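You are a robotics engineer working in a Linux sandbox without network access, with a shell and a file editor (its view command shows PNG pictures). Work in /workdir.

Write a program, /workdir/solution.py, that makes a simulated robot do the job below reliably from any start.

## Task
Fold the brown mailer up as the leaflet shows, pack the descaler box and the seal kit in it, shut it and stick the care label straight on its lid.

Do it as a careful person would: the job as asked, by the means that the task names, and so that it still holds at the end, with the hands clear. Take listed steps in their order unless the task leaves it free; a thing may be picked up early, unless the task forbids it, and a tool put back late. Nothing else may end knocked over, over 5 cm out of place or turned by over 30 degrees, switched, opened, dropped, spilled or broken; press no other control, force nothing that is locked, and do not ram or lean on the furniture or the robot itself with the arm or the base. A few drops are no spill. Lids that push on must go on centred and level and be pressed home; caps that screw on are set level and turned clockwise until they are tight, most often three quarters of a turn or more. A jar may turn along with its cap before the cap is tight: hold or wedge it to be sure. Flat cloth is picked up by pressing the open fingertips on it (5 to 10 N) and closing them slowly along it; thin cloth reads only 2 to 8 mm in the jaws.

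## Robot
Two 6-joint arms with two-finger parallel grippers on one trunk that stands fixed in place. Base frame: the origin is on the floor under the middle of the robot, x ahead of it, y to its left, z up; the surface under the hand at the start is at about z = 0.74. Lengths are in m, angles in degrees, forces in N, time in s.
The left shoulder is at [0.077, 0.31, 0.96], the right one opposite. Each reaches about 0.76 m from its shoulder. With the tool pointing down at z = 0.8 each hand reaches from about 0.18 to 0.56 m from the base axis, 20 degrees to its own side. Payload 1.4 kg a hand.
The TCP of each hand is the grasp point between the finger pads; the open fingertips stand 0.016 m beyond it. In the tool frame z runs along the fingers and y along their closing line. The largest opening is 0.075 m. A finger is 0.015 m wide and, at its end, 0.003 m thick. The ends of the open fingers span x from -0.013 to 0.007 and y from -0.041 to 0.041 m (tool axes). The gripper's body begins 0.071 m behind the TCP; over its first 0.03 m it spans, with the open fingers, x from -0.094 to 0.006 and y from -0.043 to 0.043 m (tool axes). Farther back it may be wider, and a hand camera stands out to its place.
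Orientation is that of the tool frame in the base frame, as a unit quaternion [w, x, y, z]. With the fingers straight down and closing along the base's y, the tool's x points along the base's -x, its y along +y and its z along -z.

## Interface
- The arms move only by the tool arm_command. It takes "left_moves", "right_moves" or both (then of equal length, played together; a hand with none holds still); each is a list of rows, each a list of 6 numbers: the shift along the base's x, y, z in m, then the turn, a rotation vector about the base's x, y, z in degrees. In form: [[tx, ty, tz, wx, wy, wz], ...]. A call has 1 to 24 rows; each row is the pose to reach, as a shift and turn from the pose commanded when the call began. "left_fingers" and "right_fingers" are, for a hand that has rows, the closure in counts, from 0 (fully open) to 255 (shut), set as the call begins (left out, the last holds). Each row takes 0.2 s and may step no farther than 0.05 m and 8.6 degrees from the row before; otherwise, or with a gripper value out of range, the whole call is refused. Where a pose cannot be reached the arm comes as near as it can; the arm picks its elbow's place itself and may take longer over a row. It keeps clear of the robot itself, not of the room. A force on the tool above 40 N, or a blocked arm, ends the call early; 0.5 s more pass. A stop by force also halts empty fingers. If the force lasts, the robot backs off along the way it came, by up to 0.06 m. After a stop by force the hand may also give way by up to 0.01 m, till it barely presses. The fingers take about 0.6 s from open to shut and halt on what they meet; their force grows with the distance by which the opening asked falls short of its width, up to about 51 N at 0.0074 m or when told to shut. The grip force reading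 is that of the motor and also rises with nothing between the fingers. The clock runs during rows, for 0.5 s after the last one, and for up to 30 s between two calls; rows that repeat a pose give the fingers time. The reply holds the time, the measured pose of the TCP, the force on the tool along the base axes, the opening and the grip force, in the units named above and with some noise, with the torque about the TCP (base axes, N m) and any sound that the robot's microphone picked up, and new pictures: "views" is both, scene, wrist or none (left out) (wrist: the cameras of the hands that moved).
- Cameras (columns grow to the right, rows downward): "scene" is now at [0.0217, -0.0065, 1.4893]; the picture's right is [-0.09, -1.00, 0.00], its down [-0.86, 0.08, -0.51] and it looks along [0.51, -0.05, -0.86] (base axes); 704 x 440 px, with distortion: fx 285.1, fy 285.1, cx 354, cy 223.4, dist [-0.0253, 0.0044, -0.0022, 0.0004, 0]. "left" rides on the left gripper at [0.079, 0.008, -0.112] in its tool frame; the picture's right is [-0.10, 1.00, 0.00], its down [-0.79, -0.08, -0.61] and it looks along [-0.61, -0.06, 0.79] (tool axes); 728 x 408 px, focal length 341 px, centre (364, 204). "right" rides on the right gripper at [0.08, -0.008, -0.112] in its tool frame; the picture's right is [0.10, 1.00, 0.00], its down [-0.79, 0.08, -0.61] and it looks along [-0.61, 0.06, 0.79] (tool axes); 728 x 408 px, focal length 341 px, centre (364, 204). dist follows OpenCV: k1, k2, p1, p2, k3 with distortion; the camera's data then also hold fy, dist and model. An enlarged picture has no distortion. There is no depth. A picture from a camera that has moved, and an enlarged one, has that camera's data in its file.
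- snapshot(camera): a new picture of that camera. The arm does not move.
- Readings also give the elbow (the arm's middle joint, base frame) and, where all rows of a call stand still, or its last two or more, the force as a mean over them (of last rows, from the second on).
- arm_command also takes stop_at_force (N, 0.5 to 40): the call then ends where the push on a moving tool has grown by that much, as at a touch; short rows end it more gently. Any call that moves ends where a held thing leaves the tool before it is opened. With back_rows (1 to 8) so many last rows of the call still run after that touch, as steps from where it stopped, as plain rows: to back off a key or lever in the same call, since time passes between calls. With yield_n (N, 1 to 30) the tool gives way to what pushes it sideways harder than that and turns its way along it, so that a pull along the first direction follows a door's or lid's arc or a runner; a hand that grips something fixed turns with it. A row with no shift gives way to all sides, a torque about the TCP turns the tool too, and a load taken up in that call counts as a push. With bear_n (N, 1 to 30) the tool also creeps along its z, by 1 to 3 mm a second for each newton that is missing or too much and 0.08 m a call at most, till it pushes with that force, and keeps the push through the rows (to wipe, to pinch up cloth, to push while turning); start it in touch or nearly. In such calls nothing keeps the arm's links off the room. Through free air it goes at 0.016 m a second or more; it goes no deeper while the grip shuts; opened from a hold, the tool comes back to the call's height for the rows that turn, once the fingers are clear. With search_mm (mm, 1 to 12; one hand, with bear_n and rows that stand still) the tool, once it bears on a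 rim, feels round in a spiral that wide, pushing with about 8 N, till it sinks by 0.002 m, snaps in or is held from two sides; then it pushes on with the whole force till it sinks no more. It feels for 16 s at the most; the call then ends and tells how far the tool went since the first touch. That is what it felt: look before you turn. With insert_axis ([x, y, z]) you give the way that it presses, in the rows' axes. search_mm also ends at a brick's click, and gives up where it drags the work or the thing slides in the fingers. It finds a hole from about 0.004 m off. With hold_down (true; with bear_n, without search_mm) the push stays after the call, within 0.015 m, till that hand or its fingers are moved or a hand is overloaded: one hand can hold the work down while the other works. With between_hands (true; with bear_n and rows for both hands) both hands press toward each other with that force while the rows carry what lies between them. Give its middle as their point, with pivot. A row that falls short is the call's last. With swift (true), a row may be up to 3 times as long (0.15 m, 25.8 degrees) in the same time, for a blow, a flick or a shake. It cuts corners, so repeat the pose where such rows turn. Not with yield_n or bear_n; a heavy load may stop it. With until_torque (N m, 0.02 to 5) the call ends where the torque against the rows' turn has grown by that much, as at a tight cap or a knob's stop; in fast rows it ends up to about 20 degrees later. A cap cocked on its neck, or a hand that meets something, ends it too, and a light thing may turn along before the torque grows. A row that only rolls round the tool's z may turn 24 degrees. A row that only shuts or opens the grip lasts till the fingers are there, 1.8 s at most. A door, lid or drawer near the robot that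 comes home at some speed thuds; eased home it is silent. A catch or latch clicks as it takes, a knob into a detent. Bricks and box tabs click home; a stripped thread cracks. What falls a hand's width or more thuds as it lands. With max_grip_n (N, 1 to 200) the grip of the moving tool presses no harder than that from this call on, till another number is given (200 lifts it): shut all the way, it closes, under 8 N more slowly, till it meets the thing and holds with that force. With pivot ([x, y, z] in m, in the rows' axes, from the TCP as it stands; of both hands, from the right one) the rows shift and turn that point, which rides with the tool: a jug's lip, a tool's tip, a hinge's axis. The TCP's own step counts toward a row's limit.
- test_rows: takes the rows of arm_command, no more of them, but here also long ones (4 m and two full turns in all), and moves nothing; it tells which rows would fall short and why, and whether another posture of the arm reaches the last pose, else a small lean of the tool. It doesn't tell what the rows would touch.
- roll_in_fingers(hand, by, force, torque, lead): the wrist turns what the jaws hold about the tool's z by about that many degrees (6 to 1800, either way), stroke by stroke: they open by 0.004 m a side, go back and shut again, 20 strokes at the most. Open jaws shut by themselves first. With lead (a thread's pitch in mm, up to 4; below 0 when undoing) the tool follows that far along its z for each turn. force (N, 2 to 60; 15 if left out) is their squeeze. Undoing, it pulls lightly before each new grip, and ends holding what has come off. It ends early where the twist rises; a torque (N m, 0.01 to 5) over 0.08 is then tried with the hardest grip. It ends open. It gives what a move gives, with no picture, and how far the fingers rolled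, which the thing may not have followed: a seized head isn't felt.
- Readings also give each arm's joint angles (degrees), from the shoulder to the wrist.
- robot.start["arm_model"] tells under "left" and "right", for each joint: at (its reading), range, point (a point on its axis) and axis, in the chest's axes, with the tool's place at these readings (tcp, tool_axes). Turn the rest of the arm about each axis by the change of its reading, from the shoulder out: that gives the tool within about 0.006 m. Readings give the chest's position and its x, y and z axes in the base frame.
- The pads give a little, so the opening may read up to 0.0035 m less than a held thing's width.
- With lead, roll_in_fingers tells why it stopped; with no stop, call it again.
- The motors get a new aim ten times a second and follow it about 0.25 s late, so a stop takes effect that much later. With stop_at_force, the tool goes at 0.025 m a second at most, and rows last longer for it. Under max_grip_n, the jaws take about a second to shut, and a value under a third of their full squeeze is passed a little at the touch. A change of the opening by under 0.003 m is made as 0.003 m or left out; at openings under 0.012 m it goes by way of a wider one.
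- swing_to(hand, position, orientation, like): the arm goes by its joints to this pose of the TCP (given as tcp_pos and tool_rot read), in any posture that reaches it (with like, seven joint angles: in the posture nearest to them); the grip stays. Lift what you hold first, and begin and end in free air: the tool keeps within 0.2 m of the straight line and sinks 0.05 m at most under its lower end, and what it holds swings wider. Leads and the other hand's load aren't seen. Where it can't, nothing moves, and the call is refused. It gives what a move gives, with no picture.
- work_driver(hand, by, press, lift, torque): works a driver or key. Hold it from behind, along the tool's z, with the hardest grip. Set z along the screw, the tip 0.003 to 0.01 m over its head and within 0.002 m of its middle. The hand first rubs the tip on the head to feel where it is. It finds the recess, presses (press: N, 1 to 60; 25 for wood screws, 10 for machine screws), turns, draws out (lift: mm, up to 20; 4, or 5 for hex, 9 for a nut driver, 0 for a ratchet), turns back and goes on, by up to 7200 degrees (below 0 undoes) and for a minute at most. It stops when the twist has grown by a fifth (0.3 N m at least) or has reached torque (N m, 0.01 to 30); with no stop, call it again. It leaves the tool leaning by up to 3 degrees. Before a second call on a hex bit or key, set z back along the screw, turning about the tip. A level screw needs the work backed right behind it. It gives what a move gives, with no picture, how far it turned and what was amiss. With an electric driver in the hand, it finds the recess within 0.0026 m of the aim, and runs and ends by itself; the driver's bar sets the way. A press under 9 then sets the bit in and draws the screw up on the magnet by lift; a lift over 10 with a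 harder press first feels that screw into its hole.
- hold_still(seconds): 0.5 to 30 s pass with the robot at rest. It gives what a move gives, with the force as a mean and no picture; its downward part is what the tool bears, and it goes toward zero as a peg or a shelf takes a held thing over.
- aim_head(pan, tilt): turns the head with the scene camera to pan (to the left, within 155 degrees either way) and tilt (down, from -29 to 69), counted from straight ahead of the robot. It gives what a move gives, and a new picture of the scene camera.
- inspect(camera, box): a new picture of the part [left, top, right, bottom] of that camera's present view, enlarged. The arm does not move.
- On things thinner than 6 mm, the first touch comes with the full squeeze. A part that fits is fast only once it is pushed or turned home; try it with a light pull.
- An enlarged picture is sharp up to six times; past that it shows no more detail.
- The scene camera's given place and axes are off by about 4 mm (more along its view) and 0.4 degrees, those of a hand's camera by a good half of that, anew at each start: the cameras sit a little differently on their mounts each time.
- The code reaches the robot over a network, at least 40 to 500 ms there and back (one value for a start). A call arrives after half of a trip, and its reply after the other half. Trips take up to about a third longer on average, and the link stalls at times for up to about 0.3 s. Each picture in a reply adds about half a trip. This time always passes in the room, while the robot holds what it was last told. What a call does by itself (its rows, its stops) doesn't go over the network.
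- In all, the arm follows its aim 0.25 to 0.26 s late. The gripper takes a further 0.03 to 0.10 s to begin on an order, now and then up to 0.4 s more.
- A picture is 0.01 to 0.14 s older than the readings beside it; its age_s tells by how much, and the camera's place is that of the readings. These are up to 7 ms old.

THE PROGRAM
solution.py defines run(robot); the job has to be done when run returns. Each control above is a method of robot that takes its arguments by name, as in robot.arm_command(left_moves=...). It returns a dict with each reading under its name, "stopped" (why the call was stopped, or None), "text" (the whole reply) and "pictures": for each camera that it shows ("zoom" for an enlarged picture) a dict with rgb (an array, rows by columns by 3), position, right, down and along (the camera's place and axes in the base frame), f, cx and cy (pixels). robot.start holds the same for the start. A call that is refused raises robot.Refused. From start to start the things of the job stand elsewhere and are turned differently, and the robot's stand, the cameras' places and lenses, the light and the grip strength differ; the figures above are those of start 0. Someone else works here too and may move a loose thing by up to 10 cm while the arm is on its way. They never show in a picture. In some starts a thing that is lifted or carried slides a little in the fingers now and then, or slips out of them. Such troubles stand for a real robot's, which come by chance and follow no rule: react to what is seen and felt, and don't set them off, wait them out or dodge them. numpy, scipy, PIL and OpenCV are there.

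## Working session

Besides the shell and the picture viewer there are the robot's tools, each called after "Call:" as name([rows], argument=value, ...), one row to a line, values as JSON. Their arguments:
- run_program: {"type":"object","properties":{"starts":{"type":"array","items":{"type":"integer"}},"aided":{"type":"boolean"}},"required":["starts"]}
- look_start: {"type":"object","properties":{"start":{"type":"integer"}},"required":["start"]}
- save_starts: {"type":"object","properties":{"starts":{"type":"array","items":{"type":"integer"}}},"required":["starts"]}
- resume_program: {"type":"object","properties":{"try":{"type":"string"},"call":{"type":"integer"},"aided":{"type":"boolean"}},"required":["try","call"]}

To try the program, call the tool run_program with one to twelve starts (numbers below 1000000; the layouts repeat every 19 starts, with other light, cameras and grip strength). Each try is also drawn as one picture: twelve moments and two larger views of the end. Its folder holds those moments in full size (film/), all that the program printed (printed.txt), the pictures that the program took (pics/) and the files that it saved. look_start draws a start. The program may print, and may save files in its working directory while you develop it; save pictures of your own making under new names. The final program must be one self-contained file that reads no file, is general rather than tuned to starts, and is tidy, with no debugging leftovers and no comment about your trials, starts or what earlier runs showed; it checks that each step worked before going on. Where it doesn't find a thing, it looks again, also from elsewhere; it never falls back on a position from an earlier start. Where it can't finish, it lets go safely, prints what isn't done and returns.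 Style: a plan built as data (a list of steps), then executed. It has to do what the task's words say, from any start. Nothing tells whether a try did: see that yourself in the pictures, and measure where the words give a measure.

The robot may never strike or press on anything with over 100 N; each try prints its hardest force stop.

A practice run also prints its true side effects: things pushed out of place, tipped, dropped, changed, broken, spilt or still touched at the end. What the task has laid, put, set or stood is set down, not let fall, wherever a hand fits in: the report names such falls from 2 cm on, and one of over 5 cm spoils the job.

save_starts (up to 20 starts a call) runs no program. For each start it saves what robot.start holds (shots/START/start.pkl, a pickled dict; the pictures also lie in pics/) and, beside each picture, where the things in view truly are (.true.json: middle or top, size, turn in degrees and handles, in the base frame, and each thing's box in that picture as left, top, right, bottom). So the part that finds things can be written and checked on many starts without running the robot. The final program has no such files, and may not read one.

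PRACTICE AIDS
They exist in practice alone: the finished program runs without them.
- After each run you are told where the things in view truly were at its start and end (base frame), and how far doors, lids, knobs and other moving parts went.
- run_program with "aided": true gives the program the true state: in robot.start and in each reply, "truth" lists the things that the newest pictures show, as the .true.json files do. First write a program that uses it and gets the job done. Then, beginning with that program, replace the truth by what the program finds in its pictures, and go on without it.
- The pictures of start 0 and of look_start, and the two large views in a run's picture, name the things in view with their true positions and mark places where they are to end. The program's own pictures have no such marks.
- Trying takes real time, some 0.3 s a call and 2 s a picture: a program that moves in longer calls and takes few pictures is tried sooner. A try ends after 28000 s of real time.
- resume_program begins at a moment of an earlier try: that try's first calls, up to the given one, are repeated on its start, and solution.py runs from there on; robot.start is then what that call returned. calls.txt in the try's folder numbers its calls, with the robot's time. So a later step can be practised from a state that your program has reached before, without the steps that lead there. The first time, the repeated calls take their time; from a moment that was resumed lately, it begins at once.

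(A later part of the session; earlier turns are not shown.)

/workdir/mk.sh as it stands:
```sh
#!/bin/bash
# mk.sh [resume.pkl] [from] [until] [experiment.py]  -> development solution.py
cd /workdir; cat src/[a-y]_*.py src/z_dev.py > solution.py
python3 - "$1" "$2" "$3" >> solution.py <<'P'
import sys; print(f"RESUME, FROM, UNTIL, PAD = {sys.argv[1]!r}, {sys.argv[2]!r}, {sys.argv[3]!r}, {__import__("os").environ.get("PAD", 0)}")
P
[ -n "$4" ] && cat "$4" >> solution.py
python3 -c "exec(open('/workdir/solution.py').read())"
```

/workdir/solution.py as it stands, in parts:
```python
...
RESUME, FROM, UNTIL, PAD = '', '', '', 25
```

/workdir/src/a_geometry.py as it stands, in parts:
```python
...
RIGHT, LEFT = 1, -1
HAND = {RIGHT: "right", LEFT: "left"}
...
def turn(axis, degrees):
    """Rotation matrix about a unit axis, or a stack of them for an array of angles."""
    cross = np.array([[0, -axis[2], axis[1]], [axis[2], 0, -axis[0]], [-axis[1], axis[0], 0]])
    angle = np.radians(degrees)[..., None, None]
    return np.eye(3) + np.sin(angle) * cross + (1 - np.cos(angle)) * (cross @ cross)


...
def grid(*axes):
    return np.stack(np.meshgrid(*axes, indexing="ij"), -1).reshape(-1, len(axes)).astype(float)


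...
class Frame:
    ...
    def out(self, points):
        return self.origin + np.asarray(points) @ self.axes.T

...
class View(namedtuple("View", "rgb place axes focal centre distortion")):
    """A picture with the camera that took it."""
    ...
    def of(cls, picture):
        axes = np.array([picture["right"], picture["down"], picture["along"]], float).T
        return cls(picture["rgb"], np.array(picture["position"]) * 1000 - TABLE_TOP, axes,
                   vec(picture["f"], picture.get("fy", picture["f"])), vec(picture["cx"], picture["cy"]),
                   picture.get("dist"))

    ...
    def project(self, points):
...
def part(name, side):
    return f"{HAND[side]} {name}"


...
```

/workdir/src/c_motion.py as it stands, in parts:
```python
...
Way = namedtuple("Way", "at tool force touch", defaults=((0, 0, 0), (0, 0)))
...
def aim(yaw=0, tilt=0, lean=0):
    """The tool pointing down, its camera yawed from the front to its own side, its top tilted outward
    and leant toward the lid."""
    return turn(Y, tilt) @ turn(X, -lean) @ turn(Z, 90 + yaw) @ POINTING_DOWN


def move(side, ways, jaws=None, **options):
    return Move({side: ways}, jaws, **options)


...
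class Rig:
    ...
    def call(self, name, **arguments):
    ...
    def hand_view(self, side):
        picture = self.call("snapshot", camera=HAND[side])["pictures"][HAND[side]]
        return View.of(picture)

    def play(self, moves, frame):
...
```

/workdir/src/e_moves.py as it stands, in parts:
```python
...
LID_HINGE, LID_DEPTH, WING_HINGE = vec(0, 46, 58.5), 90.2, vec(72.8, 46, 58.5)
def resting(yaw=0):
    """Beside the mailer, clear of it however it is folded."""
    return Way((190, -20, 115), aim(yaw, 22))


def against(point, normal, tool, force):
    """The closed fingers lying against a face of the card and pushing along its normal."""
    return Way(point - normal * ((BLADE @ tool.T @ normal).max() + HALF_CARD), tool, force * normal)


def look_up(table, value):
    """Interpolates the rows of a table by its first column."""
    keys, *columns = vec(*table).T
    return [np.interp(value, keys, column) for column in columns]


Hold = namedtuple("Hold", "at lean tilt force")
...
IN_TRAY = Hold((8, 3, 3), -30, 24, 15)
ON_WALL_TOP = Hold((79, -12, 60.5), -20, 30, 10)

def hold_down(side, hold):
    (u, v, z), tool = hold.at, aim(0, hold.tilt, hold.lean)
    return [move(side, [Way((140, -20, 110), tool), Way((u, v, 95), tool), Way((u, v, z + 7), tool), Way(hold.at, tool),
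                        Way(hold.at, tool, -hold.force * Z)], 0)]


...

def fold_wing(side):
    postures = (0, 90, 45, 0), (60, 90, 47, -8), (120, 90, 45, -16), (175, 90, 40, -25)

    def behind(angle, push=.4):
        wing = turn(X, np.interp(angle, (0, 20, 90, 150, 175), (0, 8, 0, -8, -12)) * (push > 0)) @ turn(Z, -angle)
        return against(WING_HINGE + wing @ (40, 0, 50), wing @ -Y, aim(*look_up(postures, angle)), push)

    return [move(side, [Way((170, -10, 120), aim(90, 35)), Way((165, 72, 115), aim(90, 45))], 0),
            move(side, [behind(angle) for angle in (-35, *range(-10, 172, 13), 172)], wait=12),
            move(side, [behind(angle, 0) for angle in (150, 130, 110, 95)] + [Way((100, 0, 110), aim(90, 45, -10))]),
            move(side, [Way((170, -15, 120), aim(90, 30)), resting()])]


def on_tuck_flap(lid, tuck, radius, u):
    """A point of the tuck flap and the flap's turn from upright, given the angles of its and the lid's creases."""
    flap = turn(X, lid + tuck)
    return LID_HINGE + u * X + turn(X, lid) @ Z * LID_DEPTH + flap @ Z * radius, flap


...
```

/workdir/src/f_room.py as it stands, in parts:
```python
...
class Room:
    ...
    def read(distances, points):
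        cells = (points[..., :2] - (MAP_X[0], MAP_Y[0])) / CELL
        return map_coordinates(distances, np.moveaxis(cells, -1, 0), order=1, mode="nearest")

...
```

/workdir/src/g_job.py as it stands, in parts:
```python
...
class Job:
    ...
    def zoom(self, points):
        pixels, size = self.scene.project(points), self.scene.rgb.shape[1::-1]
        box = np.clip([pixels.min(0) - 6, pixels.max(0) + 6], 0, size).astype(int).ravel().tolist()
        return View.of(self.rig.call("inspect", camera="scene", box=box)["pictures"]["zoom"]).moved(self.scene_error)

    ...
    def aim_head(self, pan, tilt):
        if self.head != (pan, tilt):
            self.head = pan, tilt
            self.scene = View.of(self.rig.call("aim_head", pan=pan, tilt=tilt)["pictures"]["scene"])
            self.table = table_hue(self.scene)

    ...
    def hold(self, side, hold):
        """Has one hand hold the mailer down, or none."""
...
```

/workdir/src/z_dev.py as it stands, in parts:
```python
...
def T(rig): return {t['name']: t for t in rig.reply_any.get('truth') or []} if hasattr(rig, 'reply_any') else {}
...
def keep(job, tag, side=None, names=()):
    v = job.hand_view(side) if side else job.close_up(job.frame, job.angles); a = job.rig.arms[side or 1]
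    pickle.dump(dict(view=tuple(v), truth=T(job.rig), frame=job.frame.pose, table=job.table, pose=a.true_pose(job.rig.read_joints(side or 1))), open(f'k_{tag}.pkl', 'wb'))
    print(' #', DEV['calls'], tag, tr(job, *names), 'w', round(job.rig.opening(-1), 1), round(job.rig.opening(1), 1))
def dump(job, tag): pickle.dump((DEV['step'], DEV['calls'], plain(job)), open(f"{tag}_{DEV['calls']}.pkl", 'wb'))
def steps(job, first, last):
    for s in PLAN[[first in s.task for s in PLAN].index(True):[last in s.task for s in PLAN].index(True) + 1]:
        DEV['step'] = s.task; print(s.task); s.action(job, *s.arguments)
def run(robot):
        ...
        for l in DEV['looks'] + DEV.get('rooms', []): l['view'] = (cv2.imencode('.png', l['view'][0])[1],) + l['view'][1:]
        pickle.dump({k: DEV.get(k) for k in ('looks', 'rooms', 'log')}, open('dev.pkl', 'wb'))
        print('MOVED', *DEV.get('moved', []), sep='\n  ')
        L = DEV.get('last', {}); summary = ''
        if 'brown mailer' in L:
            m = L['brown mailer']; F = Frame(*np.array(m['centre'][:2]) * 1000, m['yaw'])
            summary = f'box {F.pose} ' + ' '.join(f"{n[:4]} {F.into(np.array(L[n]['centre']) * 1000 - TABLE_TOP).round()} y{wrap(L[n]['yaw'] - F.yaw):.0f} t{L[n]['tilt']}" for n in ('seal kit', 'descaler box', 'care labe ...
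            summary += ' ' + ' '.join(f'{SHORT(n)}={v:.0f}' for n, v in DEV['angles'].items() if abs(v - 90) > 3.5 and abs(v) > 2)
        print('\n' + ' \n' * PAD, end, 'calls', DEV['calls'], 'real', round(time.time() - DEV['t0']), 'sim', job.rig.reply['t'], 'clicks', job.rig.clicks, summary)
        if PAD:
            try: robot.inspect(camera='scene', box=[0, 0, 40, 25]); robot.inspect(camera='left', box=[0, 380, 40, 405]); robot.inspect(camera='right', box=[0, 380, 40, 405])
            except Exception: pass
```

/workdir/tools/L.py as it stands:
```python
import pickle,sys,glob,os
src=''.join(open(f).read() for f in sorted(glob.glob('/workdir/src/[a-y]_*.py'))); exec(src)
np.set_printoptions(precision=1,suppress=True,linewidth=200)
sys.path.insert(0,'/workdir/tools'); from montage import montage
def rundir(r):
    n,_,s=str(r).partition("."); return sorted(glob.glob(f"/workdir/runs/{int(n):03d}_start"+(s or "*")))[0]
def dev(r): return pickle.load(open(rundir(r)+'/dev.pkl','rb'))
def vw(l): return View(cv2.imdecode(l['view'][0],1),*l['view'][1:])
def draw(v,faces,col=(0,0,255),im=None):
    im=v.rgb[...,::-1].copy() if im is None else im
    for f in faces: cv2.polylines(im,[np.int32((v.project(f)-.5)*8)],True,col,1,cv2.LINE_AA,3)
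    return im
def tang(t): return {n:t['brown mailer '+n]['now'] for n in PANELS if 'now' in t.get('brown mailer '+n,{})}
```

View /workdir/scratch/m.png

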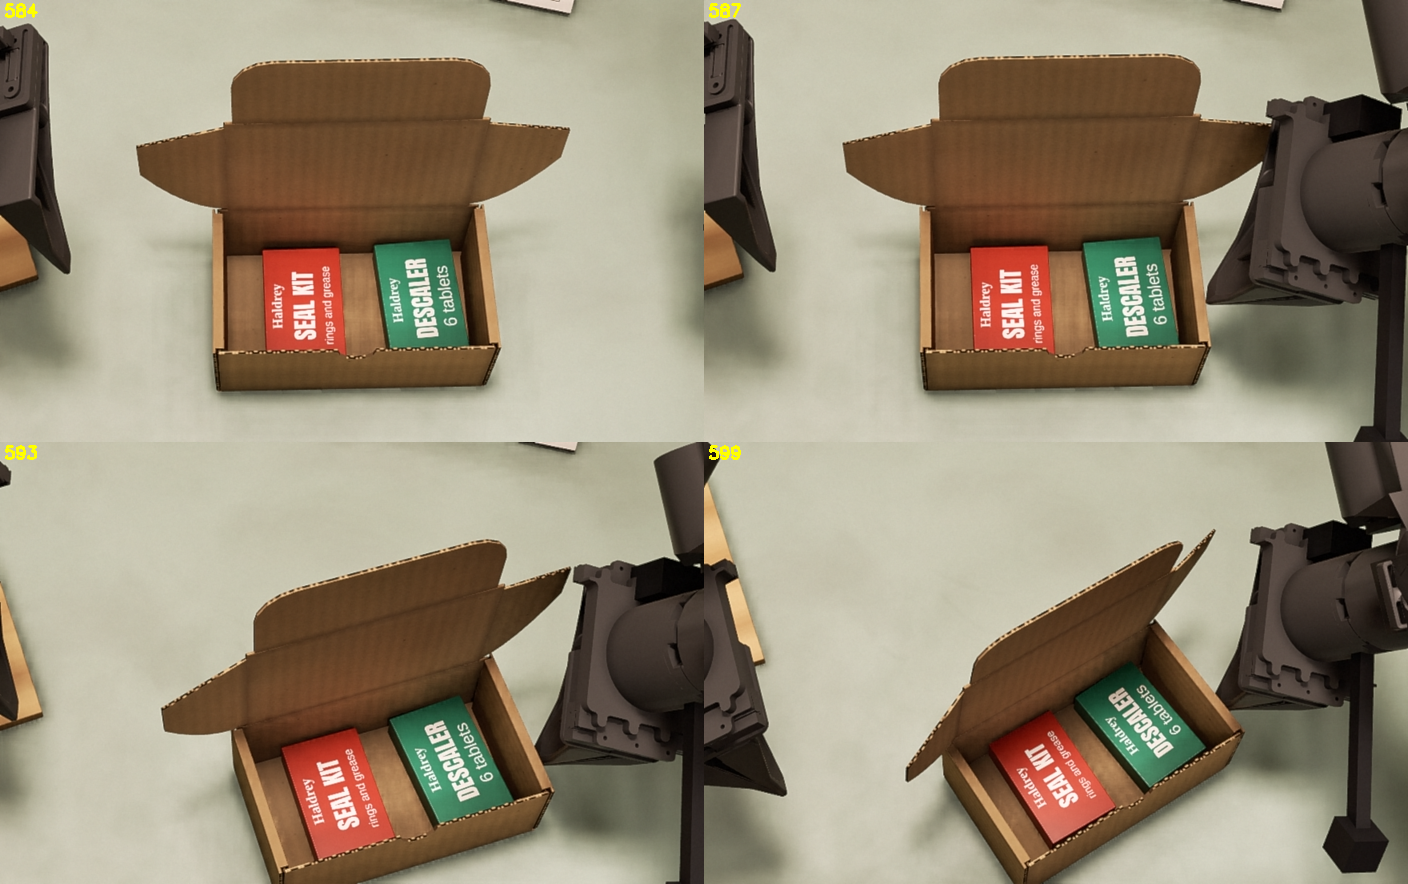

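```bash
cd /workdir && python3 - <<'P'
import re
s=open('src/z_dev.py').read()
s=s.replace("print('\\n' + ' \\n' * PAD, end,","print('\\n' + '=' * PAD + '\\n', end,")
s=s.replace("try: robot.inspect(camera='scene', box=[0, 0, 40, 25]); robot.inspect(camera='left', box=[0, 380, 40, 405]); robot.inspect(camera='right', box=[0, 380, 40, 405])","try: robot.aim_head(pan=150, tilt=-28)")
s=s.replace("def dump(job, tag)","""def stepwise(job, moves, frame=None, tag=None, every=0):
    frame = frame or job.frame; n = 0
    for m in moves:
        (side, ways), = m.ways.items()
        for k, w in enumerate(ways):
            job.rig.play([m._replace(ways={side: [w]}, wait=m.wait * (k == len(ways) - 1))], frame); n += 1
            if every and n % every == 0: keep(job, f'{tag}{n}'); keep(job, f'{tag}{n}h', side)
def dump(job, tag)""")
open('src/z_dev.py','w').write(s)
P
cat > exp/w1.py <<'P'
def experiment(job):
    job.hold(RIGHT, ON_WALL_TOP)
    m = fold_wing(LEFT)
    job.rig.play(m[:1], job.frame)
    stepwise(job, [m[1]._replace(ways={LEFT: m[1].ways[LEFT][:8]}, wait=0)], tag='w', every=2)
P
PAD=1500 ./mk.sh 078_start0/s23_584.pkl "" "" exp/w1.py; cat tools/vk.py
```

```text
# vk.py run tag...: kept views with the true goods/label drawn
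exec(open('/workdir/tools/L.py').read())
def kept(r,tag):
    k=pickle.load(open(f'{rundir(r)}/k_{tag}.pkl','rb')); k['view']=View(*k['view']); return k
if __name__=='__main__':
    ims=[draw(kept(sys.argv[1],t)['view'],[]) for t in sys.argv[2:]]
    montage(ims,2,'/workdir/scratch/m.png',.8,sys.argv[2:])
```

Call:
resume_program(try="078_start0", call=584, aided=true)

```text
start 0: the program crashed; ended at 1507 s after 0 calls; force stops 0; side effects: none; picture: runs/079_start0/film.png
truly, at the start (base frame, m): brown mailer middle [0.326, -0.061, 0.741], turned -56.0 degrees; descaler box middle [0.409, 0.203, 0.757], turned -75.0 degrees; brown mailer inside top [0.329, -0.058, 0.742], turned -56.0 degrees; seal kit middle [0.489, 0.228, 0.757], turned -70.0 degrees; care label middle [0.295, -0.404, 0.815], turned -91.0 degrees; brown mailer front wall middle [0.264, -0.102, 0.741], turned to 0.0 degrees (shut 90.0, open 0.0); brown mailer right front ear middle [0.32, -0.183, 0.741], turned to -0.0 degrees (shut 90.0, open 0.0); brown mailer right outer wall middle [0.387, -0.152, 0.741], turned to -0.0 degrees (shut 90.0, open 0.0); brown mailer right wall top middle [0.405, -0.178, 0.741], turned to -0.0 degrees (shut 90.0, open 0.0); brown mailer right inner wall middle [0.422, -0.203, 0.741], turned to -0.0 degrees (shut 90.0, open 0.0); brown mailer right back ear middle [0.441, -0.101, 0.741], turned to 0.0 degrees (shut 90.0, open 0.0); brown mailer back wall middle [0.388, -0.019, 0.741], turned to -0.0 degrees (shut 90.0, open 0.0); brown mailer left front ear middle [0.21, -0.02, 0.741], turned to -0.0 degrees (shut 90.0, open 0.0); brown mailer left outer wall middle [0.264, 0.03, 0.741], turned to -0.0 degrees (shut 90.0, open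 0.0); brown mailer left back ear middle [0.331, 0.062, 0.741], turned to 0.0 degrees (shut 90.0, open 0.0); brown mailer left wall top middle [0.247, 0.056, 0.741], turned to -0.0 degrees (shut 90.0, open 0.0)
truly, at the end (base frame, m): brown mailer middle [0.369, -0.057, 0.741], turned -89.0 degrees; descaler box middle [0.374, -0.102, 0.751], turned 5.0 degrees; brown mailer inside top [0.373, -0.057, 0.742], turned -89.0 degrees; seal kit middle [0.369, -0.03, 0.751], turned 2.0 degrees; care label middle [0.295, -0.404, 0.815], turned -91.0 degrees; brown mailer left lid wing middle [0.415, 0.038, 0.844], turned to -0.6 degrees (shut 90.0, open 0.0); brown mailer right lid wing middle [0.422, -0.15, 0.844], turned to -8.8 degrees (shut 90.0, open 0.0); brown mailer left wall top middle [0.367, 0.022, 0.799], turned to 95.4 degrees (shut 90.0, open 0.0); brown mailer right wall top middle [0.37, -0.136, 0.799], turned to 90.0 degrees (shut 90.0, open 0.0); brown mailer left outer wall middle [0.367, 0.024, 0.77], turned to 89.6 degrees (shut 90.0, open 0.0); brown mailer left front ear middle [0.34, 0.021, 0.768], turned to 89.4 degrees (shut 90.0, open 0.0); brown mailer left inner wall middle [0.367, 0.019, 0.77], turned to 83.8 degrees (shut 90.0, open 0.0); brown mailer left back ear middle [0.393, 0.022, 0.768], turned to 89.4 degrees (shut 90.0, open 0.0); brown mailer right outer wall middle [0.37, -0.138, 0.77], turned to 89.5 degrees (shut 90.0, open 0.0); brown mailer right front ear middle [0.344, -0.136, 0.768], turned to 89.4 degrees (shut 90.0, open 0.0); brown mailer right inner wall middle [0.37, -0.133, 0.771], turned to 89.3 degrees (shut 90.0, open 0.0)
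truly, parts that move: brown mailer front wall turns from 90 (shut) to 0 (open) degrees: 0 at the start, 0 to 153.3 on the way, 89.4 at the end; brown mailer right front ear turns from 90 (shut) to 0 (open) degrees: -0 at the start, -27.5 to 168.2 on the way, 89.4 at the end; brown mailer right outer wall turns from 90 (shut) to 0 (open) degrees: -0 at the start, -0.2 to 90.5 on the way, 89.5 at the end; brown mailer right wall top turns from 90 (shut) to 0 (open) degrees: -0 at the start, -0 to 102.7 on the way, 90 at the end; brown mailer right inner wall turns from 90 (shut) to 0 (open) degrees: -0 at the start, -0 to 110.8 on the way, 89.3 at the end; brown mailer right back ear turns from 90 (shut) to 0 (open) degrees: 0 at the start, -29.3 to 168.6 on the way, 89.4 at the end; brown mailer back wall turns from 90 (shut) to 0 (open) degrees: -0 at the start, -0 to 153.5 on the way, 89.3 at the end; brown mailer left front ear turns from 90 (shut) to 0 (open) degrees: -0 at the start, -27.5 to 170.2 on the way, 89.4 at the end
Traceback (most recent call last):
  File "solution.py", line 1812, in run
    task, DEV['calls'], job = pickle.load(open('/workdir/runs/' + RESUME, 'rb')); job = unplain(job); job.rig.robot, job.rig.reply = robot, robot.start
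                                          ~~~~^^^^^^^^^^^^^^^^^^^^^^^^^^^^^^^^^
FileNotFoundError: [Errno 2] No such file or directory: '/workdir/runs/078_start0/s23_584.pkl'
```

```bash
cd /workdir && ls runs/078_start0/*.pkl | tr '\n' ' '; tail -22 runs/078_start0/calls.txt | cut -c1-100
```

```text
runs/078_start0/dev.pkl runs/078_start0/end_601.pkl runs/078_start0/s00_5.pkl runs/078_start0/s01_10.pkl runs/078_start0/s02_34.pkl runs/078_start0/s03_34.pkl runs/078_start0/s04_316.pkl runs/078_start0/s05_357.pkl runs/078_start0/s06_359.pkl runs/078_start0/s07_371.pkl runs/078_start0/s08_384.pkl runs/078_start0/s09_417.pkl runs/078_start0/s10_427.pkl runs/078_start0/s11_440.pkl runs/078_start0/s12_450.pkl runs/078_start0/s13_459.pkl runs/078_start0/s14_470.pkl runs/078_start0/s15_480.pkl runs/078_start0/s16_487.pkl runs/078_start0/s17_500.pkl runs/078_start0/s18_507.pkl runs/078_start0/s19_512.pkl runs/078_start0/s20_531.pkl runs/078_start0/s21_550.pkl runs/078_start0/s22_568.pkl runs/078_start0/s23_585.pkl runs/078_start0/s24_599.pkl 583 1506.7 s arm_command
584 1507.1 s inspect
585 1508.1 s inspect
586 1512.1 s arm_command
587 1512.5 s inspect
588 1518.0 s arm_command
589 1523.7 s arm_command
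590 1525.8 s arm_command
591 1528.1 s arm_command
592 1533.1 s arm_command
593 1533.4 s inspect
594 1538.4 s arm_command
595 1544.1 s arm_command
596 1546.2 s arm_command
597 1548.5 s arm_command
598 1553.4 s arm_command
599 1553.8 s inspect
600 1558.6 s arm_command
601 1562.3 s arm_command
602 1564.2 s inspect
603 1564.8 s inspect
604 1565.4 s inspect
```

```bash
cd /workdir && PAD=1500 ./mk.sh 078_start0/s23_585.pkl "" "" exp/w1.py
```

```text
(no output)
```

Call:
resume_program(try="078_start0", call=584, aided=true)

```text
start 0: the program ran to its end; ended at 1535 s after 20 calls; force stops 0; side effects: cs box right side is still touched; cs box right roll is still touched; cs box left dust is still touched; picture: runs/080_start0/film.png
truly, at the start (base frame, m): brown mailer middle [0.326, -0.061, 0.741], turned -56.0 degrees; descaler box middle [0.409, 0.203, 0.757], turned -75.0 degrees; brown mailer inside top [0.329, -0.058, 0.742], turned -56.0 degrees; seal kit middle [0.489, 0.228, 0.757], turned -70.0 degrees; care label middle [0.295, -0.404, 0.815], turned -91.0 degrees; brown mailer front wall middle [0.264, -0.102, 0.741], turned to 0.0 degrees (shut 90.0, open 0.0); brown mailer right front ear middle [0.32, -0.183, 0.741], turned to -0.0 degrees (shut 90.0, open 0.0); brown mailer right outer wall middle [0.387, -0.152, 0.741], turned to -0.0 degrees (shut 90.0, open 0.0); brown mailer right wall top middle [0.405, -0.178, 0.741], turned to -0.0 degrees (shut 90.0, open 0.0); brown mailer right inner wall middle [0.422, -0.203, 0.741], turned to -0.0 degrees (shut 90.0, open 0.0); brown mailer right back ear middle [0.441, -0.101, 0.741], turned to 0.0 degrees (shut 90.0, open 0.0); brown mailer back wall middle [0.388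, -0.019, 0.741], turned to -0.0 degrees (shut 90.0, open 0.0); brown mailer left front ear middle [0.21, -0.02, 0.741], turned to -0.0 degrees (shut 90.0, open 0.0); brown mailer left outer wall middle [0.264, 0.03, 0.741], turned to -0.0 degrees (shut 90.0, open 0.0); brown mailer left back ear middle [0.331, 0.062, 0.741], turned to 0.0 degrees (shut 90.0, open 0.0); brown mailer left wall top middle [0.247, 0.056, 0.741], turned to -0.0 degrees (shut 90.0, open 0.0)
truly, at the end (base frame, m): brown mailer middle [0.361, -0.055, 0.742], turned -83.0 degrees; descaler box middle [0.37, -0.099, 0.751], turned 11.0 degrees; brown mailer inside top [0.365, -0.055, 0.743], turned -83.0 degrees; seal kit middle [0.358, -0.028, 0.752], turned 7.0 degrees; care label middle [0.295, -0.404, 0.815], turned -91.0 degrees; brown mailer left lid wing middle [0.379, 0.039, 0.844], turned to 16.8 degrees (shut 90.0, open 0.0); brown mailer right wall top middle [0.37, -0.134, 0.799], turned to 90.0 degrees (shut 90.0, open 0.0); brown mailer right front ear middle [0.344, -0.137, 0.768], turned to 89.4 degrees (shut 90.0, open 0.0); brown mailer right outer wall middle [0.37, -0.136, 0.77], turned to 89.9 degrees (shut 90.0, open 0.0); brown mailer right inner wall middle [0.37, -0.131, 0.771], turned to 89.3 degrees (shut 90.0, open 0.0); brown mailer right lid wing middle [0.41, -0.145, 0.844], turned to -8.8 degrees (shut 90.0, open 0.0); brown mailer left wall top middle [0.352, 0.022, 0.801], turned to 95.4 degrees (shut 90.0, open 0.0); brown mailer left outer wall middle [0.352, 0.025, 0.772], turned to 89.6 degrees (shut 90.0, open 0.0); brown mailer left inner wall middle [0.352, 0.02, 0.772], turned to 83.9 degrees (shut 90.0, open 0.0); brown mailer front wall middle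 [0.315, -0.061, 0.771], turned to 89.5 degrees (shut 90.0, open 0.0); brown mailer lid middle [0.396, -0.053, 0.844], turned to 11.0 degrees (shut 90.0, open 0.0)
truly, parts that move: brown mailer front wall turns from 90 (shut) to 0 (open) degrees: 0 at the start, 0 to 89.5 on the way, 89.5 at the end; brown mailer right front ear turns from 90 (shut) to 0 (open) degrees: -0 at the start, -0 to 89.4 on the way, 89.4 at the end; brown mailer right outer wall turns from 90 (shut) to 0 (open) degrees: -0 at the start, -0 to 89.9 on the way, 89.9 at the end; brown mailer right wall top turns from 90 (shut) to 0 (open) degrees: -0 at the start, -0 to 90 on the way, 90 at the end; brown mailer right inner wall turns from 90 (shut) to 0 (open) degrees: -0 at the start, -0 to 89.3 on the way, 89.3 at the end; brown mailer right back ear turns from 90 (shut) to 0 (open) degrees: 0 at the start, 0 to 89.4 on the way, 89.4 at the end; brown mailer back wall turns from 90 (shut) to 0 (open) degrees: -0 at the start, -0 to 89.4 on the way, 89.4 at the end; brown mailer left front ear turns from 90 (shut) to 0 (open) degrees: -0 at the start, -0 to 89.4 on the way, 89.4 at the end
.  11.] y91 t0 desc [53.  6. 11.] y94 t0 care [354. -76.  75.] y-2 t0 w 0.0 0.0
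 # 592 w2h seal [-19.   2.  11.] y91 t0 desc [53.  6. 11.] y94 t0 care [354. -76.  75.] y-2 t0 w 0.0 0.0
 # 595 w4 seal [-20.   1.  11.] y91 t0 desc [52.  5. 11.] y95 t0 care [354. -76.  75.] y-2 t0 w 0.0 0.0
 # 596 w4h seal [-20.   1.  11.] y91 t0 desc [52.  5. 11.] y95 t0 care [354. -76.  75.] y-2 t0 w 0.0 0.0
 # 599 w6 seal [-21.  -3.  12.] y93 t0 desc [51.  4. 11.] y97 t0 care [354. -76.  75.] y-2 t0 w 0.0 0.0
 # 600 w6h seal [-21.  -3.  12.] y93 t0 desc [51.  4. 11.] y97 t0 care [354. -76.  75.] y-2 t0 w 0.0 0.0
 # 603 w8 seal [-21.  -8.  13.] y96 t1 desc [50.  2. 11.] y99 t1 care [354. -76.  75.] y-2 t0 w 0.0 0.0
 # 604 w8h seal [-21.  -9.  13.] y96 t1 desc [50.  2. 11.] y99 t1 care [354. -76.  75.] y-2 t0 w 0.0 0.0
MOVED

============================================================================================================================================================================================================================================================================================================================================================================================================================================================================================================================================================================================================================================================================================================================================================================================================================================================================================================================================================================================================================================================================================================================================================================================================================================================================================================================================================================================================================================================================================================================================================
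 DONE calls 604 real 23 sim 1530.6 clicks 2 box [361. -55. -84.] seal [-27.  -0.  13.] y91 t1 desc [45.  4. 11.] y94 t1 care [ 340. -102.   75.] y-7 t0 rlw=-9 llw=17 lwt=95 liw=84
```

```bash
cd /workdir && python3 tools/lg.py 80 0 700; python3 tools/vk.py 80 w2 w2h w4 w4h w6 w6h
```

```text
#586 r[134 354 60]e[ 4 -2 -1]w0 l[-135 343 116]e[-1 1 1]w55 fw=89 bw=89 rfe=89 rbe=89 rlw=-9 row=90 rwt=90 riw=89 lwt=95 @[369. -57. 0.] -89.0 t0
#588 l[-166 72 115]e[-1 0 0]w0 
#589 l[-100 76 108]e[ 0 -1 0]w0 lbe=89
#590 l[-111 58 107]e[ 0 0 -1]w0 low=90
#593 l[-113 47 109]e[0 1 0]w0 llw=4
#594 l[-113 34 108]e[-1 1 1]w0 llw=9 @[368. -57. 0.] -88.0 t0
#597 l[-112 28 108]e[-2 4 1]w0 llw=12 @[367. -56. 0.] -88.0 t0
#598 l[-109 23 108]e[-3 4 2]w0 @[365. -56. 1.] -86.0 t0
#601 l[-103 19 109]e[-3 6 3]w0 llw=18 @[364. -56. 1.] -86.0 t1
#602 l[-96 15 110]e[-4 6 3]w0 @[362. -55. 1.] -84.0 t1
```

View /workdir/scratch/m.png

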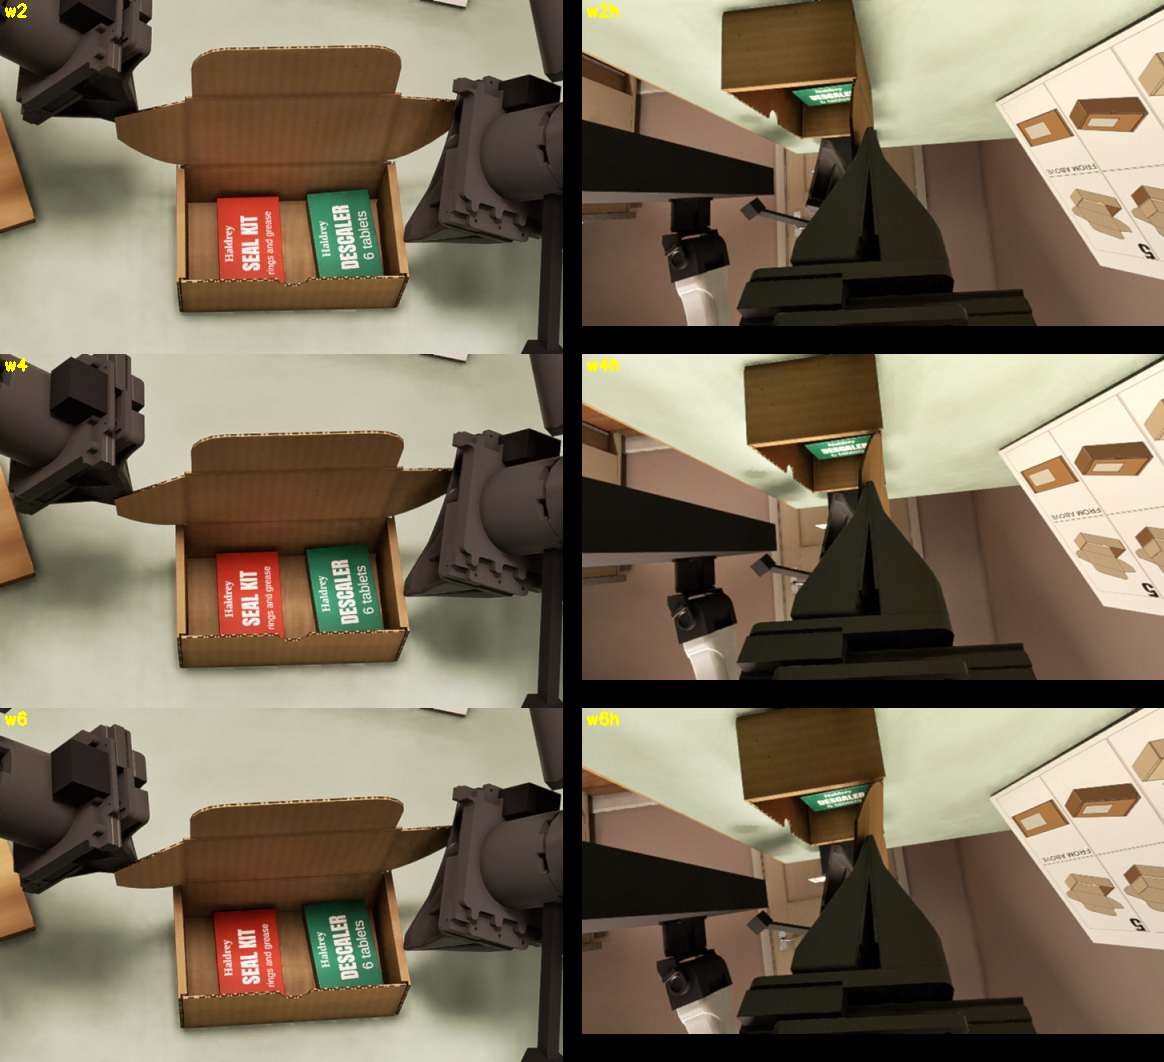

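```bash
cd /workdir && python3 - <<'P'
s=open('src/e_moves.py').read()
a=s.index('def fold_wing(side):'); b=s.index('def on_tuck_flap')
s=s[:a]+'''def fold_wing(side):
    """Pushes the wing round low down: pushed higher up, the lid leans over and wedges it on the side wall."""
    postures = ((0, 38, 30, 0, 52, 10), (20, 35, 28, 5, 52, 8), (50, 31, 28, 3, 50, 2), (90, 31, 30, 0, 47, -10),
                (120, 33, 34, -3, 45, -16), (150, 35, 38, -7, 42, -22), (175, 36, 40, -11, 40, -25))

    def behind(angle, push=.4):
        radius, height, lid, tilt, lean = look_up(postures, angle)
        wing = turn(X, lid * (push > 0)) @ turn(Z, -angle)
        return against(WING_HINGE + wing @ (radius, 0, height), wing @ -Y, aim(90, tilt, lean), push)

    return [move(side, [Way((170, -10, 120), aim(90, 35)), Way((165, 72, 105), aim(90, 48, 5))], 0),
            move(side, [behind(angle) for angle in (-35, *range(-10, 172, 13), 172)], wait=12),
            move(side, [behind(angle, 0) for angle in (150, 130, 110, 95)] + [Way((100, 0, 100), aim(90, 45, -10))]),
            move(side, [Way((170, -15, 120), aim(90, 30)), resting()])]


'''+s[b:]
s=s.replace('''    return [move(side, [Way((140, -20, 110), tool), Way((u, v, 95), tool), Way((u, v, z + 7), tool), Way(hold.at, tool),
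                        Way(hold.at, tool, -hold.force * Z)], 0)]''','''    descent = [Way((u, v, height), tool) for height in (95, z + 8, z + 5, z + 2, z, z)]
    return [move(side, [Way((140, -20, 110), tool), *descent, Way(hold.at, tool, -hold.force * Z)], 0)]''')
s=s.replace("ON_WALL_TOP = Hold((79, -12, 60.5)","ON_WALL_TOP = Hold((78, -12, 60.5)")
open('src/e_moves.py','w').write(s)
s=open('src/z_dev.py').read()
s=s.replace("""        if PAD:
            try: robot.aim_head(pan=150, tilt=-28)
            except Exception: pass
""","")
open('src/z_dev.py','w').write(s)
P
cat > exp/w1.py <<'P'
def experiment(job):
    for side in (LEFT, RIGHT):
        job.hold(-side, ON_WALL_TOP)
        m = fold_wing(side)
        job.rig.play(m[:1], job.frame)
        stepwise(job, m[1:2])
        job.rig.play(m[2:], job.frame)
        job.angles[part('lid wing', side)] = 98
    steps(job, 'crease the tuck', 'take the hands')
P
PAD=1900 ./mk.sh 078_start0/s23_585.pkl "" "" exp/w1.py
```

```text
(no output)
```

Call:
resume_program(try="078_start0", call=584, aided=true)

```text
start 0: the program ran to its end; ended at 1723 s after 93 calls; force stops 0; side effects: none; picture: runs/081_start0/film.png
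truly, at the start (base frame, m): brown mailer middle [0.326, -0.061, 0.741], turned -56.0 degrees; descaler box middle [0.409, 0.203, 0.757], turned -75.0 degrees; brown mailer inside top [0.329, -0.058, 0.742], turned -56.0 degrees; seal kit middle [0.489, 0.228, 0.757], turned -70.0 degrees; care label middle [0.295, -0.404, 0.815], turned -91.0 degrees; brown mailer front wall middle [0.264, -0.102, 0.741], turned to 0.0 degrees (shut 90.0, open 0.0); brown mailer right front ear middle [0.32, -0.183, 0.741], turned to -0.0 degrees (shut 90.0, open 0.0); brown mailer right outer wall middle [0.387, -0.152, 0.741], turned to -0.0 degrees (shut 90.0, open 0.0); brown mailer right wall top middle [0.405, -0.178, 0.741], turned to -0.0 degrees (shut 90.0, open 0.0); brown mailer right inner wall middle [0.422, -0.203, 0.741], turned to -0.0 degrees (shut 90.0, open 0.0); brown mailer right back ear middle [0.441, -0.101, 0.741], turned to 0.0 degrees (shut 90.0, open 0.0); brown mailer back wall middle [0.388, -0.019, 0.741], turned to -0.0 degrees (shut 90.0, open 0.0); brown mailer left front ear middle [0.21, -0.02, 0.741], turned to -0.0 degrees (shut 90.0, open 0.0); brown mailer left outer wall middle [0.264, 0.03, 0.741], turned to -0.0 degrees (shut 90.0, open 0.0); brown mailer left back ear middle [0.331, 0.062, 0.741], turned to 0.0 degrees (shut 90.0, open 0.0); brown mailer left wall top middle [0.247, 0.056, 0.741], turned to -0.0 degrees (shut 90.0, open 0.0)
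truly, at the end (base frame, m): brown mailer middle [0.408, -0.03, 0.741], turned -104.0 degrees; descaler box middle [0.398, -0.079, 0.751], turned -13.0 degrees; seal kit middle [0.408, -0.016, 0.751], turned -13.0 degrees; care label middle [0.295, -0.404, 0.815], turned -91.0 degrees; label feeder middle [0.355, -0.405, 0.777], turned -91.0 degrees; trim ring middle [0.481, 0.44, 0.758], turned -90.0 degrees; trim ring middle [0.481, 0.37, 0.758], turned -90.0 degrees; panel dial middle [0.529, 0.44, 0.756], turned -90.0 degrees; panel dial rack middle [0.521, 0.405, 0.749], turned -90.0 degrees; brown mailer right lid wing middle [0.403, -0.123, 0.837], turned to -27.2 degrees (shut 90.0, open 0.0); panel dial middle [0.529, 0.37, 0.756], turned -90.0 degrees; brown mailer right wall top middle [0.388, -0.106, 0.799], turned to 95.5 degrees (shut 90.0, open 0.0); brown mailer right front ear middle [0.363, -0.1, 0.768], turned to 90.0 degrees (shut 90.0, open 0.0); brown mailer right outer wall middle [0.388, -0.109, 0.77], turned to 89.6 degrees (shut 90.0, open 0.0); brown mailer right inner wall middle [0.389, -0.104, 0.77], turned to 83.8 degrees (shut 90.0, open 0.0); brown mailer right back ear middle [0.413, -0.112, 0.768], turned to 90.0 degrees (shut 90.0, open 0.0)
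truly, parts that move: brown mailer front wall turns from 90 (shut) to 0 (open) degrees: 0 at the start, 0 to 90.9 on the way, 90.6 at the end; brown mailer right front ear turns from 90 (shut) to 0 (open) degrees: -0 at the start, -0 to 91.3 on the way, 90 at the end; brown mailer right outer wall turns from 90 (shut) to 0 (open) degrees: -0 at the start, -0 to 90.4 on the way, 89.6 at the end; brown mailer right wall top turns from 90 (shut) to 0 (open) degrees: -0 at the start, -0 to 96.8 on the way, 95.5 at the end; brown mailer right inner wall turns from 90 (shut) to 0 (open) degrees: -0 at the start, -0 to 90.1 on the way, 83.8 at the end; brown mailer right back ear turns from 90 (shut) to 0 (open) degrees: 0 at the start, 0 to 91.3 on the way, 90 at the end; brown mailer back wall turns from 90 (shut) to 0 (open) degrees: -0 at the start, -0 to 91.2 on the way, 90.8 at the end; brown mailer left front ear turns from 90 (shut) to 0 (open) degrees: -0 at the start, -0 to 89.4 on the way, 89.4 at the end
 box [ 55. -19.   0.] near 62 in stick the label on the lid
  #668 seal kit [ 33. -16.   0.] near 86 in stick the label on the lid
  #669 brown mailer [-37.  36.   0.] near 141 in stick the label on the lid
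  #669 descaler box [-48.  37.   0.] near 158 in stick the label on the lid
  #669 seal kit [-34.  35.   0.] near 125 in stick the label on the lid

============================================================================================================================================================================================================================================================================================================================================================================================================================================================================================================================================================================================================================================================================================================================================================================================================================================================================================================================================================================================================================================================================================================================================================================================================================================================================================================================================================================================================================================================================================================================================================================================================================================================================================================================================================================================================================================================================================================================================================================
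 TROUBLE a hand fell short of its path calls 678 real 102 sim 1722.9 clicks 2 box [ 408.  -30. -104.] seal [-14.  -3.  11.] y91 t0 desc [50.  2. 11.] y91 t0 care [390. -19.  75.] y13 t0 lid=47 rlw=-27 rwt=96 riw=84 llw=-30 lwt=95 liw=84 tf=49
```

```bash
cd /workdir && python3 tools/lg.py 81 0 800 | cut -c1-150; grep -v "^ *$" runs/081_start0/printed.txt | cut -c1-170 | head -40
```

```text
#586 r[133 354 60]e[ 3 -2 0]w0 l[-135 343 116]e[-1 1 1]w55 fw=89 bw=89 rfe=90 rbe=90 rlw=-9 row=90 rwt=90 riw=89 lwt=95 @[369. -57. 0.] -89.0 t0
#588 l[-167 73 105]e[-2 1 0]w0 
#589 l[-99 76 89]e[0 1 0]w0 lbe=89 low=90
#590 l[-110 56 88]e[ 0 -1 -1]w0 liw=84
#591 l[-110 47 88]e[0 0 0]w0 llw=4
#592 l[-109 41 88]e[-1 4 1]w0 llw=10
#593 l[-106 37 87]e[-2 6 2]w0 llw=12 @[368. -57. 0.] -88.0 t0
#594 l[-102 33 87]e[-3 7 2]w0 @[367. -56. 0.] -87.0 t0
#595 l[-98 29 88]e[-3 7 3]w0 llw=10 @[363. -56. 0.] -85.0 t0
#596 l[-92 24 90]e[-3 6 3]w0 llw=12 @[362. -55. 0.] -84.0 t0
#597 l[-86 22 91]e[-3 6 3]w0 @[360. -55. 0.] -83.0 t0
#598 l[-78 21 94]e[-3 6 5]w0 lid=13 llw=14 @[358. -54. 0.] -81.0 t0
#599 l[-73 23 98]e[-5 8 7]w0 llw=16 @[358. -55. 3.] -81.0 t2
#600 l[-64 27 106]e[-4 10 12]w0 llw=19 @[358. -55. 7.] -81.0 t5
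#601 l[-52 34 115]e[ 1 13 19]w0 llw=23 @[360. -55. 12.] -82.0 t9
#602 l[-42 45 123]e[ 4 17 25]w0 llw=26 @[361. -56. 17.] -82.0 t13
#603 l[-37 53 126]e[ 4 16 27]w0 lid=12 llw=30 @[363. -56. 21.] -83.0 t15
#604 l[-34 64 129]e[ 3 17 30]w0 llw=35 @[370. -55. 23.] -87.0 t17
#605 l[-100 0 101]e[0 0 1]w0 llw=17 @[347. -66. 0.] -74.0 t0
#606 l[-191 -18 117]e[-1 2 2]w0 bw=91 lid=3
#607 r[192 -22 118]e[ 2 -2 3]w0 lfe=89 @[350. -55. 0.] -78.0 t0
#608 l[-108 -35 26]e[-30 -23 -35]w0 llw=12 @[360. -75. 0.] -85.0 t0
#610 r[168 70 109]e[ 3 -2 4]w0 bw=89
#611 r[102 72 92]e[ 3 -3 3]w0 
#612 r[113 54 91]e[ 3 -3 3]w0 rlw=-5
#613 r[113 45 91]e[ 3 -1 2]w0 rlw=4
#614 r[110 36 89]e[ 2 -1 2]w0 rlw=-1 @[354. -75. 0.] -89.0 t0
#615 r[106 29 88]e[ 2 -2 2]w0 @[351. -75. 0.] -91.0 t0
#616 r[99 24 88]e[ 0 -2 3]w0 @[348. -74. 0.] -93.0 t0
#617 r[94 21 89]e[ 0 -1 3]w0 rlw=4 @[347. -74. 0.] -93.0 t0
#618 r[88 17 90]e[-1 -1 4]w0 rlw=-2 @[341. -73. 0.] -97.0 t0
#619 r[83 17 92]e[0 1 4]w0 rlw=4
#620 r[75 14 93]e[-1 -1 4]w0 rlw=-1 @[336. -64. 0.] -101.0 t0
#621 r[68 14 96]e[ 0 -1 4]w0 @[335. -60. 0.] -102.0 t0
#622 r[60 17 98]e[0 0 4]w0 @[334. -53. 0.] -102.0 t0
#623 r[ 55 21 100]e[ 2 -1 3]w0 rlw=-5 llw=24 @[338. -44. 0.] -105.0 t0
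#624 r[ 51 28 103]e[5 0 4]w0 llw=30 @[344. -38. 1.] -106.0 t1
#625 r[ 47 42 108]e[7 5 9]w0 llw=39 @[346. -37. 5.] -105.0 t3
#626 r[ 45 57 114]e[ 7 11 15]w0 lid=5 llw=48 @[351. -36. 9.] -103.0 t6
#627 r[102 -2 104]e[ 2 -2 4]w0 llw=23 @[351. -37. 0.] -106.0 t0
#628 r[192 -21 117]e[ 2 -1 2]w0 
#629 r[ 20 46 224]e[0 0 1]w44 
#630 r[ 22 45 183]e[ 2 -1 1]w44 
#631 r[ 22 44 182]e[ 2 -2 1]w0 
#632 r[ 22 48 206]e[ 2 11 52]w0 lid=2 @[351. -37. 0.] -105.0 t0
#633 
#634 r[ 20 35 180]e[0 3 7]w0 lid=6 @[351. -37. 0.] -106.0 t0
#635 r[ 17 43 190]e[-3 10 16]w30 lid=8 tf=2
#636 r[193 -23 118]e[ 3 -3 3]w30 lid=2 @[351. -38. 0.] -106.0 t0
#637 
#639 r[ 21 44 224]e[ 1 -2 0]w44 
#640 r[ 21 44 183]e[ 1 -2 1]w44 
#641 r[ 22 45 182]e[ 2 -1 0]w1 tf=-2
#642 r[ 21 36 158]e[ 1 -2 4]w1 lid=8 tf=66 @[385. -43. 0.] -105.0 t0
#643 
#644 r[ 22 34 176]e[2 1 2]w1 lid=4 tf=33 @[370. -40. 1.] -106.0 t1
#645 r[ 22 33 176]e[2 1 2]w30 @[370. -40. 0.] -106.0 t0
#646 r[193 -23 117]e[ 3 -3 2]w30 
#647 
#649 r[ 88 16 215]e[ 69 -30 -8]w42 
#650 r[ 24 44 225]e[ 5 -2 2]w42 
#651 r[ 23 12 135]e[ 3 -3 4]w42 lid=16 tf=93
#652 r[ 21 -10 106]e[2 0 7]w42 lid=37 tf=106 llw=18
#653 r[ 17 -18 85]e[-3 3 10]w42 lid=54 tf=108 @[376. -37. 0.] -107.0 t0
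#654 r[ 17 -26 80]e[-2 0 5]w42 lid=70 tf=64 rlw=-14
#655 r[ 18 -28 66]e[-2 -1 3]w42 lid=86 tf=51 rlw=-24 @[376. -37. 0.] -106.0 t0
#656 r[ 21 -27 114]e[ 1 -3 4]w42 lid=48 rlw=-12 llw=-3
#657 r[191 -21 116]e[ 1 -1 1]w42 bw=91
#659 l[-191 -21 115]e[-1 -1 0]w0 @[378. -42. 0.] -107.0 t0
#661 r[447 25 193]e[ 1 -1 3]w42 lid=37
#662 l[-454 -255 192]e[-2 -1 2]w0 
#664 r[118 -1 93]e[ 3 -1 3]w42 lid=42 rlw=-8 @[379. -17. 0.] -110.0 t0
#665 l[-136 3 84]e[-21 3 -6]w0 lid=47 rlw=-6 llw=8 @[386. -28. 0.] -113.0 t0
#666 r[110 -4 24]e[15 -4 -4]w0 l[-112 7 27]e[-17 7 -1]w0 rlw=-1 rwt=95 riw=86 llw=-1 @[405. -51. 0.] -111.0 t0
#667 r[109 -6 21]e[26 -6 -7]w0 l[-109 11 28]e[-26 11 0]w0 llw=-6 @[406. -51. 0.] -112.0 t0
#668 r[87 68 31]e[ 1 -12 3]w0 l[-71 21 35]e[-5 9 7]w0 rlw=-56 llw=-62 @[445. -66. 0.] -93.0 t0
#669 r[123 94 98]e[ 3 -1 3]w0 l[-101 -3 96]e[-2 0 1]w0 rlw=-27 llw=-30 @[408. -30. 0.] -104.0 t0
#670 r[125 94 112]e[ 4 -1 2]w0 
#671 r[447 25 193]e[ 2 -1 3]w0 
#672 l[-101 -2 111]e[-2 1 1]w0 
#673 l[-452 -252 193]e[0 1 3]w0 
#675 r[392 -31 144]e[3 0 4]w0 
#676 r[395 -53 101]e[ 1 -2 1]w22 
#678 r[396 -54 94]e[ 0 -2 9]w22 
  #587 [367.5 -49.1 -89.4] e[-1.5  7.9 -0.4] s0.55 rlw=-15/-9 lwt=90/95
  #609 [358.6 -67.9 -85.1] e[-1.4  7.1 -0.1] s0.54 llw=98/12 lwt=90/95 liw=90/84
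crease the tuck flap
  #638 [ 349.5  -31.1 -105.9] e[-1.5  6.9  0.1] s0.45 lid=3/2 tf=1/nan rlw=98/-5 llw=96/23 lwt=90/95 liw=90/84
  #648 [ 368.4  -34.  -105.8] e[-1.6  6.   0.2] s0.57 lid=3/3 tf=30/nan rlw=98/-5 llw=95/23 lwt=90/95 liw=90/84
shut the lid
  #658 [ 375.2  -31.9 -106.7] e[-0.8  5.1 -0.7] s0.35 lid=90/48 tf=90/52 rlw=98/-10 llw=95/-3 lwt=90/95 liw=90/84
stick the label on the lid
  #660 [ 377.5  -36.6 -107.3] e[-0.5  5.4 -0.3] s0.39 rlw=98/-10 llw=95/-3 lwt=90/95 liw=90/84
label [ 294.2 -394.2  -90.9] LabelGrip(swing=15, slope=40) [418.5 -60.6 -83.3]
  #674 [ 407.7  -25.1 -104.6] e[-0.3  4.9 -0.6] s0.38 rlw=98/-27 rwt=90/96
near label [-1.4 -1.7 -0.7] (np.float64(77.79071978436103), 0.8414634146341463)
   ! 678 right hand out of reach, approached as far as the arm can: row 1 (row 1: the arm would meet the robot's body; short by 0.006 m and 0.0 degrees)
MOVED
  #604 seal kit [ 9. -7.  0.] near 119 in 
  #605 brown mailer [-23. -11. -23.] near 112 in 
  #605 descaler box [-11.  -7.  -8.] near 72 in 
  #605 seal kit [-26. -13. -28.] near 120 in 
  #607 brown mailer [ 3. 11.  0.] near 232 in 
  #607 descaler box [ 0. 10.  0.] near 196 in 
  #607 seal kit [ 3. 11.  0.] near 215 in 
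  #608 brown mailer [ 10. -20.   0.] near 137 in 
  #608 descaler box [  3. -19.   0.] near 181 in 
  #608 seal kit [ 10. -18.   0.] near 118 in 
  #618 descaler box [-9.  1.  0.] near 115 in 
  #620 brown mailer [-5.  9.  0.] near 122 in 
  #620 descaler box [-8.  9.  0.] near 115 in 
  #620 seal kit [-3.  9.  0.] near 103 in 
  #623 brown mailer [4. 9. 0.] near 104 in 
  #623 descaler box [2. 9. 0.] near 121 in 
  #623 seal kit [ 5. 10.  0.] near 85 in 
  #624 brown mailer [6. 6. 1.] near 101 in 
  #626 descaler box [7. 1. 6.] near 127 in 
  #627 brown mailer [ 0. -1. -9.] near 104 in 
  #627 descaler box [ -3.   0. -13.] near 144 in 
  #627 seal kit [ 0. -1. -8.] near 86 in 
  #642 brown mailer [34. -5.  0.] near 122 in crease the tuck flap
  #642 descaler box [34. -5.  0.] near 146 in crease the tuck flap
  #642 seal kit [34. -5.  0.] near 106 in crease the tuck flap
  #644 brown mailer [-15.   3.   1.] near 112 in crease the tuck flap
```

```bash
cd /workdir && cat > exp/w2.py <<'P'
def shot(job, tag, side):
    v = job.zoom(job.frame.out(grid([side * 60, side * 100], [30, 55], [50, 72])))
    pickle.dump(dict(view=tuple(v), truth=T(job.rig), frame=job.frame.pose), open(f'k_{tag}.pkl', 'wb'))
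def near(job, tag, side):
    h = job.hand_view(side); p = h.project(job.frame.out((side * 78, 45, 60)))
    box = np.clip([p - (75, 42), p + (75, 42)], 0, (728, 408)).astype(int).ravel().tolist()
    v = View.of(job.rig.call('inspect', camera=HAND[side], box=box)['pictures']['zoom'])
    pickle.dump(dict(view=tuple(v), truth=T(job.rig), frame=job.frame.pose), open(f'k_{tag}.pkl', 'wb'))
def experiment(job):
    job.hold(RIGHT, ON_WALL_TOP)
    shot(job, 'a', LEFT); shot(job, 'ar', RIGHT)
    t = T(job.rig); print({k: v for k, v in t.items() if 'left lid wing' in k or 'left outer' in k or 'left wall top' in k})
    m = fold_wing(LEFT)
    job.rig.play(m[:1], job.frame); near(job, 'n0', LEFT)
    job.rig.play([m[1]._replace(ways={LEFT: m[1].ways[LEFT][:3]}, wait=0)], job.frame); near(job, 'n1', LEFT)
    job.rig.play([m[1]._replace(ways={LEFT: m[1].ways[LEFT][3:6]}, wait=0)], job.frame)
    shot(job, 'b', LEFT); near(job, 'n2', LEFT)
P
PAD=1900 ./mk.sh 078_start0/s23_585.pkl "" "" exp/w2.py
```

```text
(no output)
```

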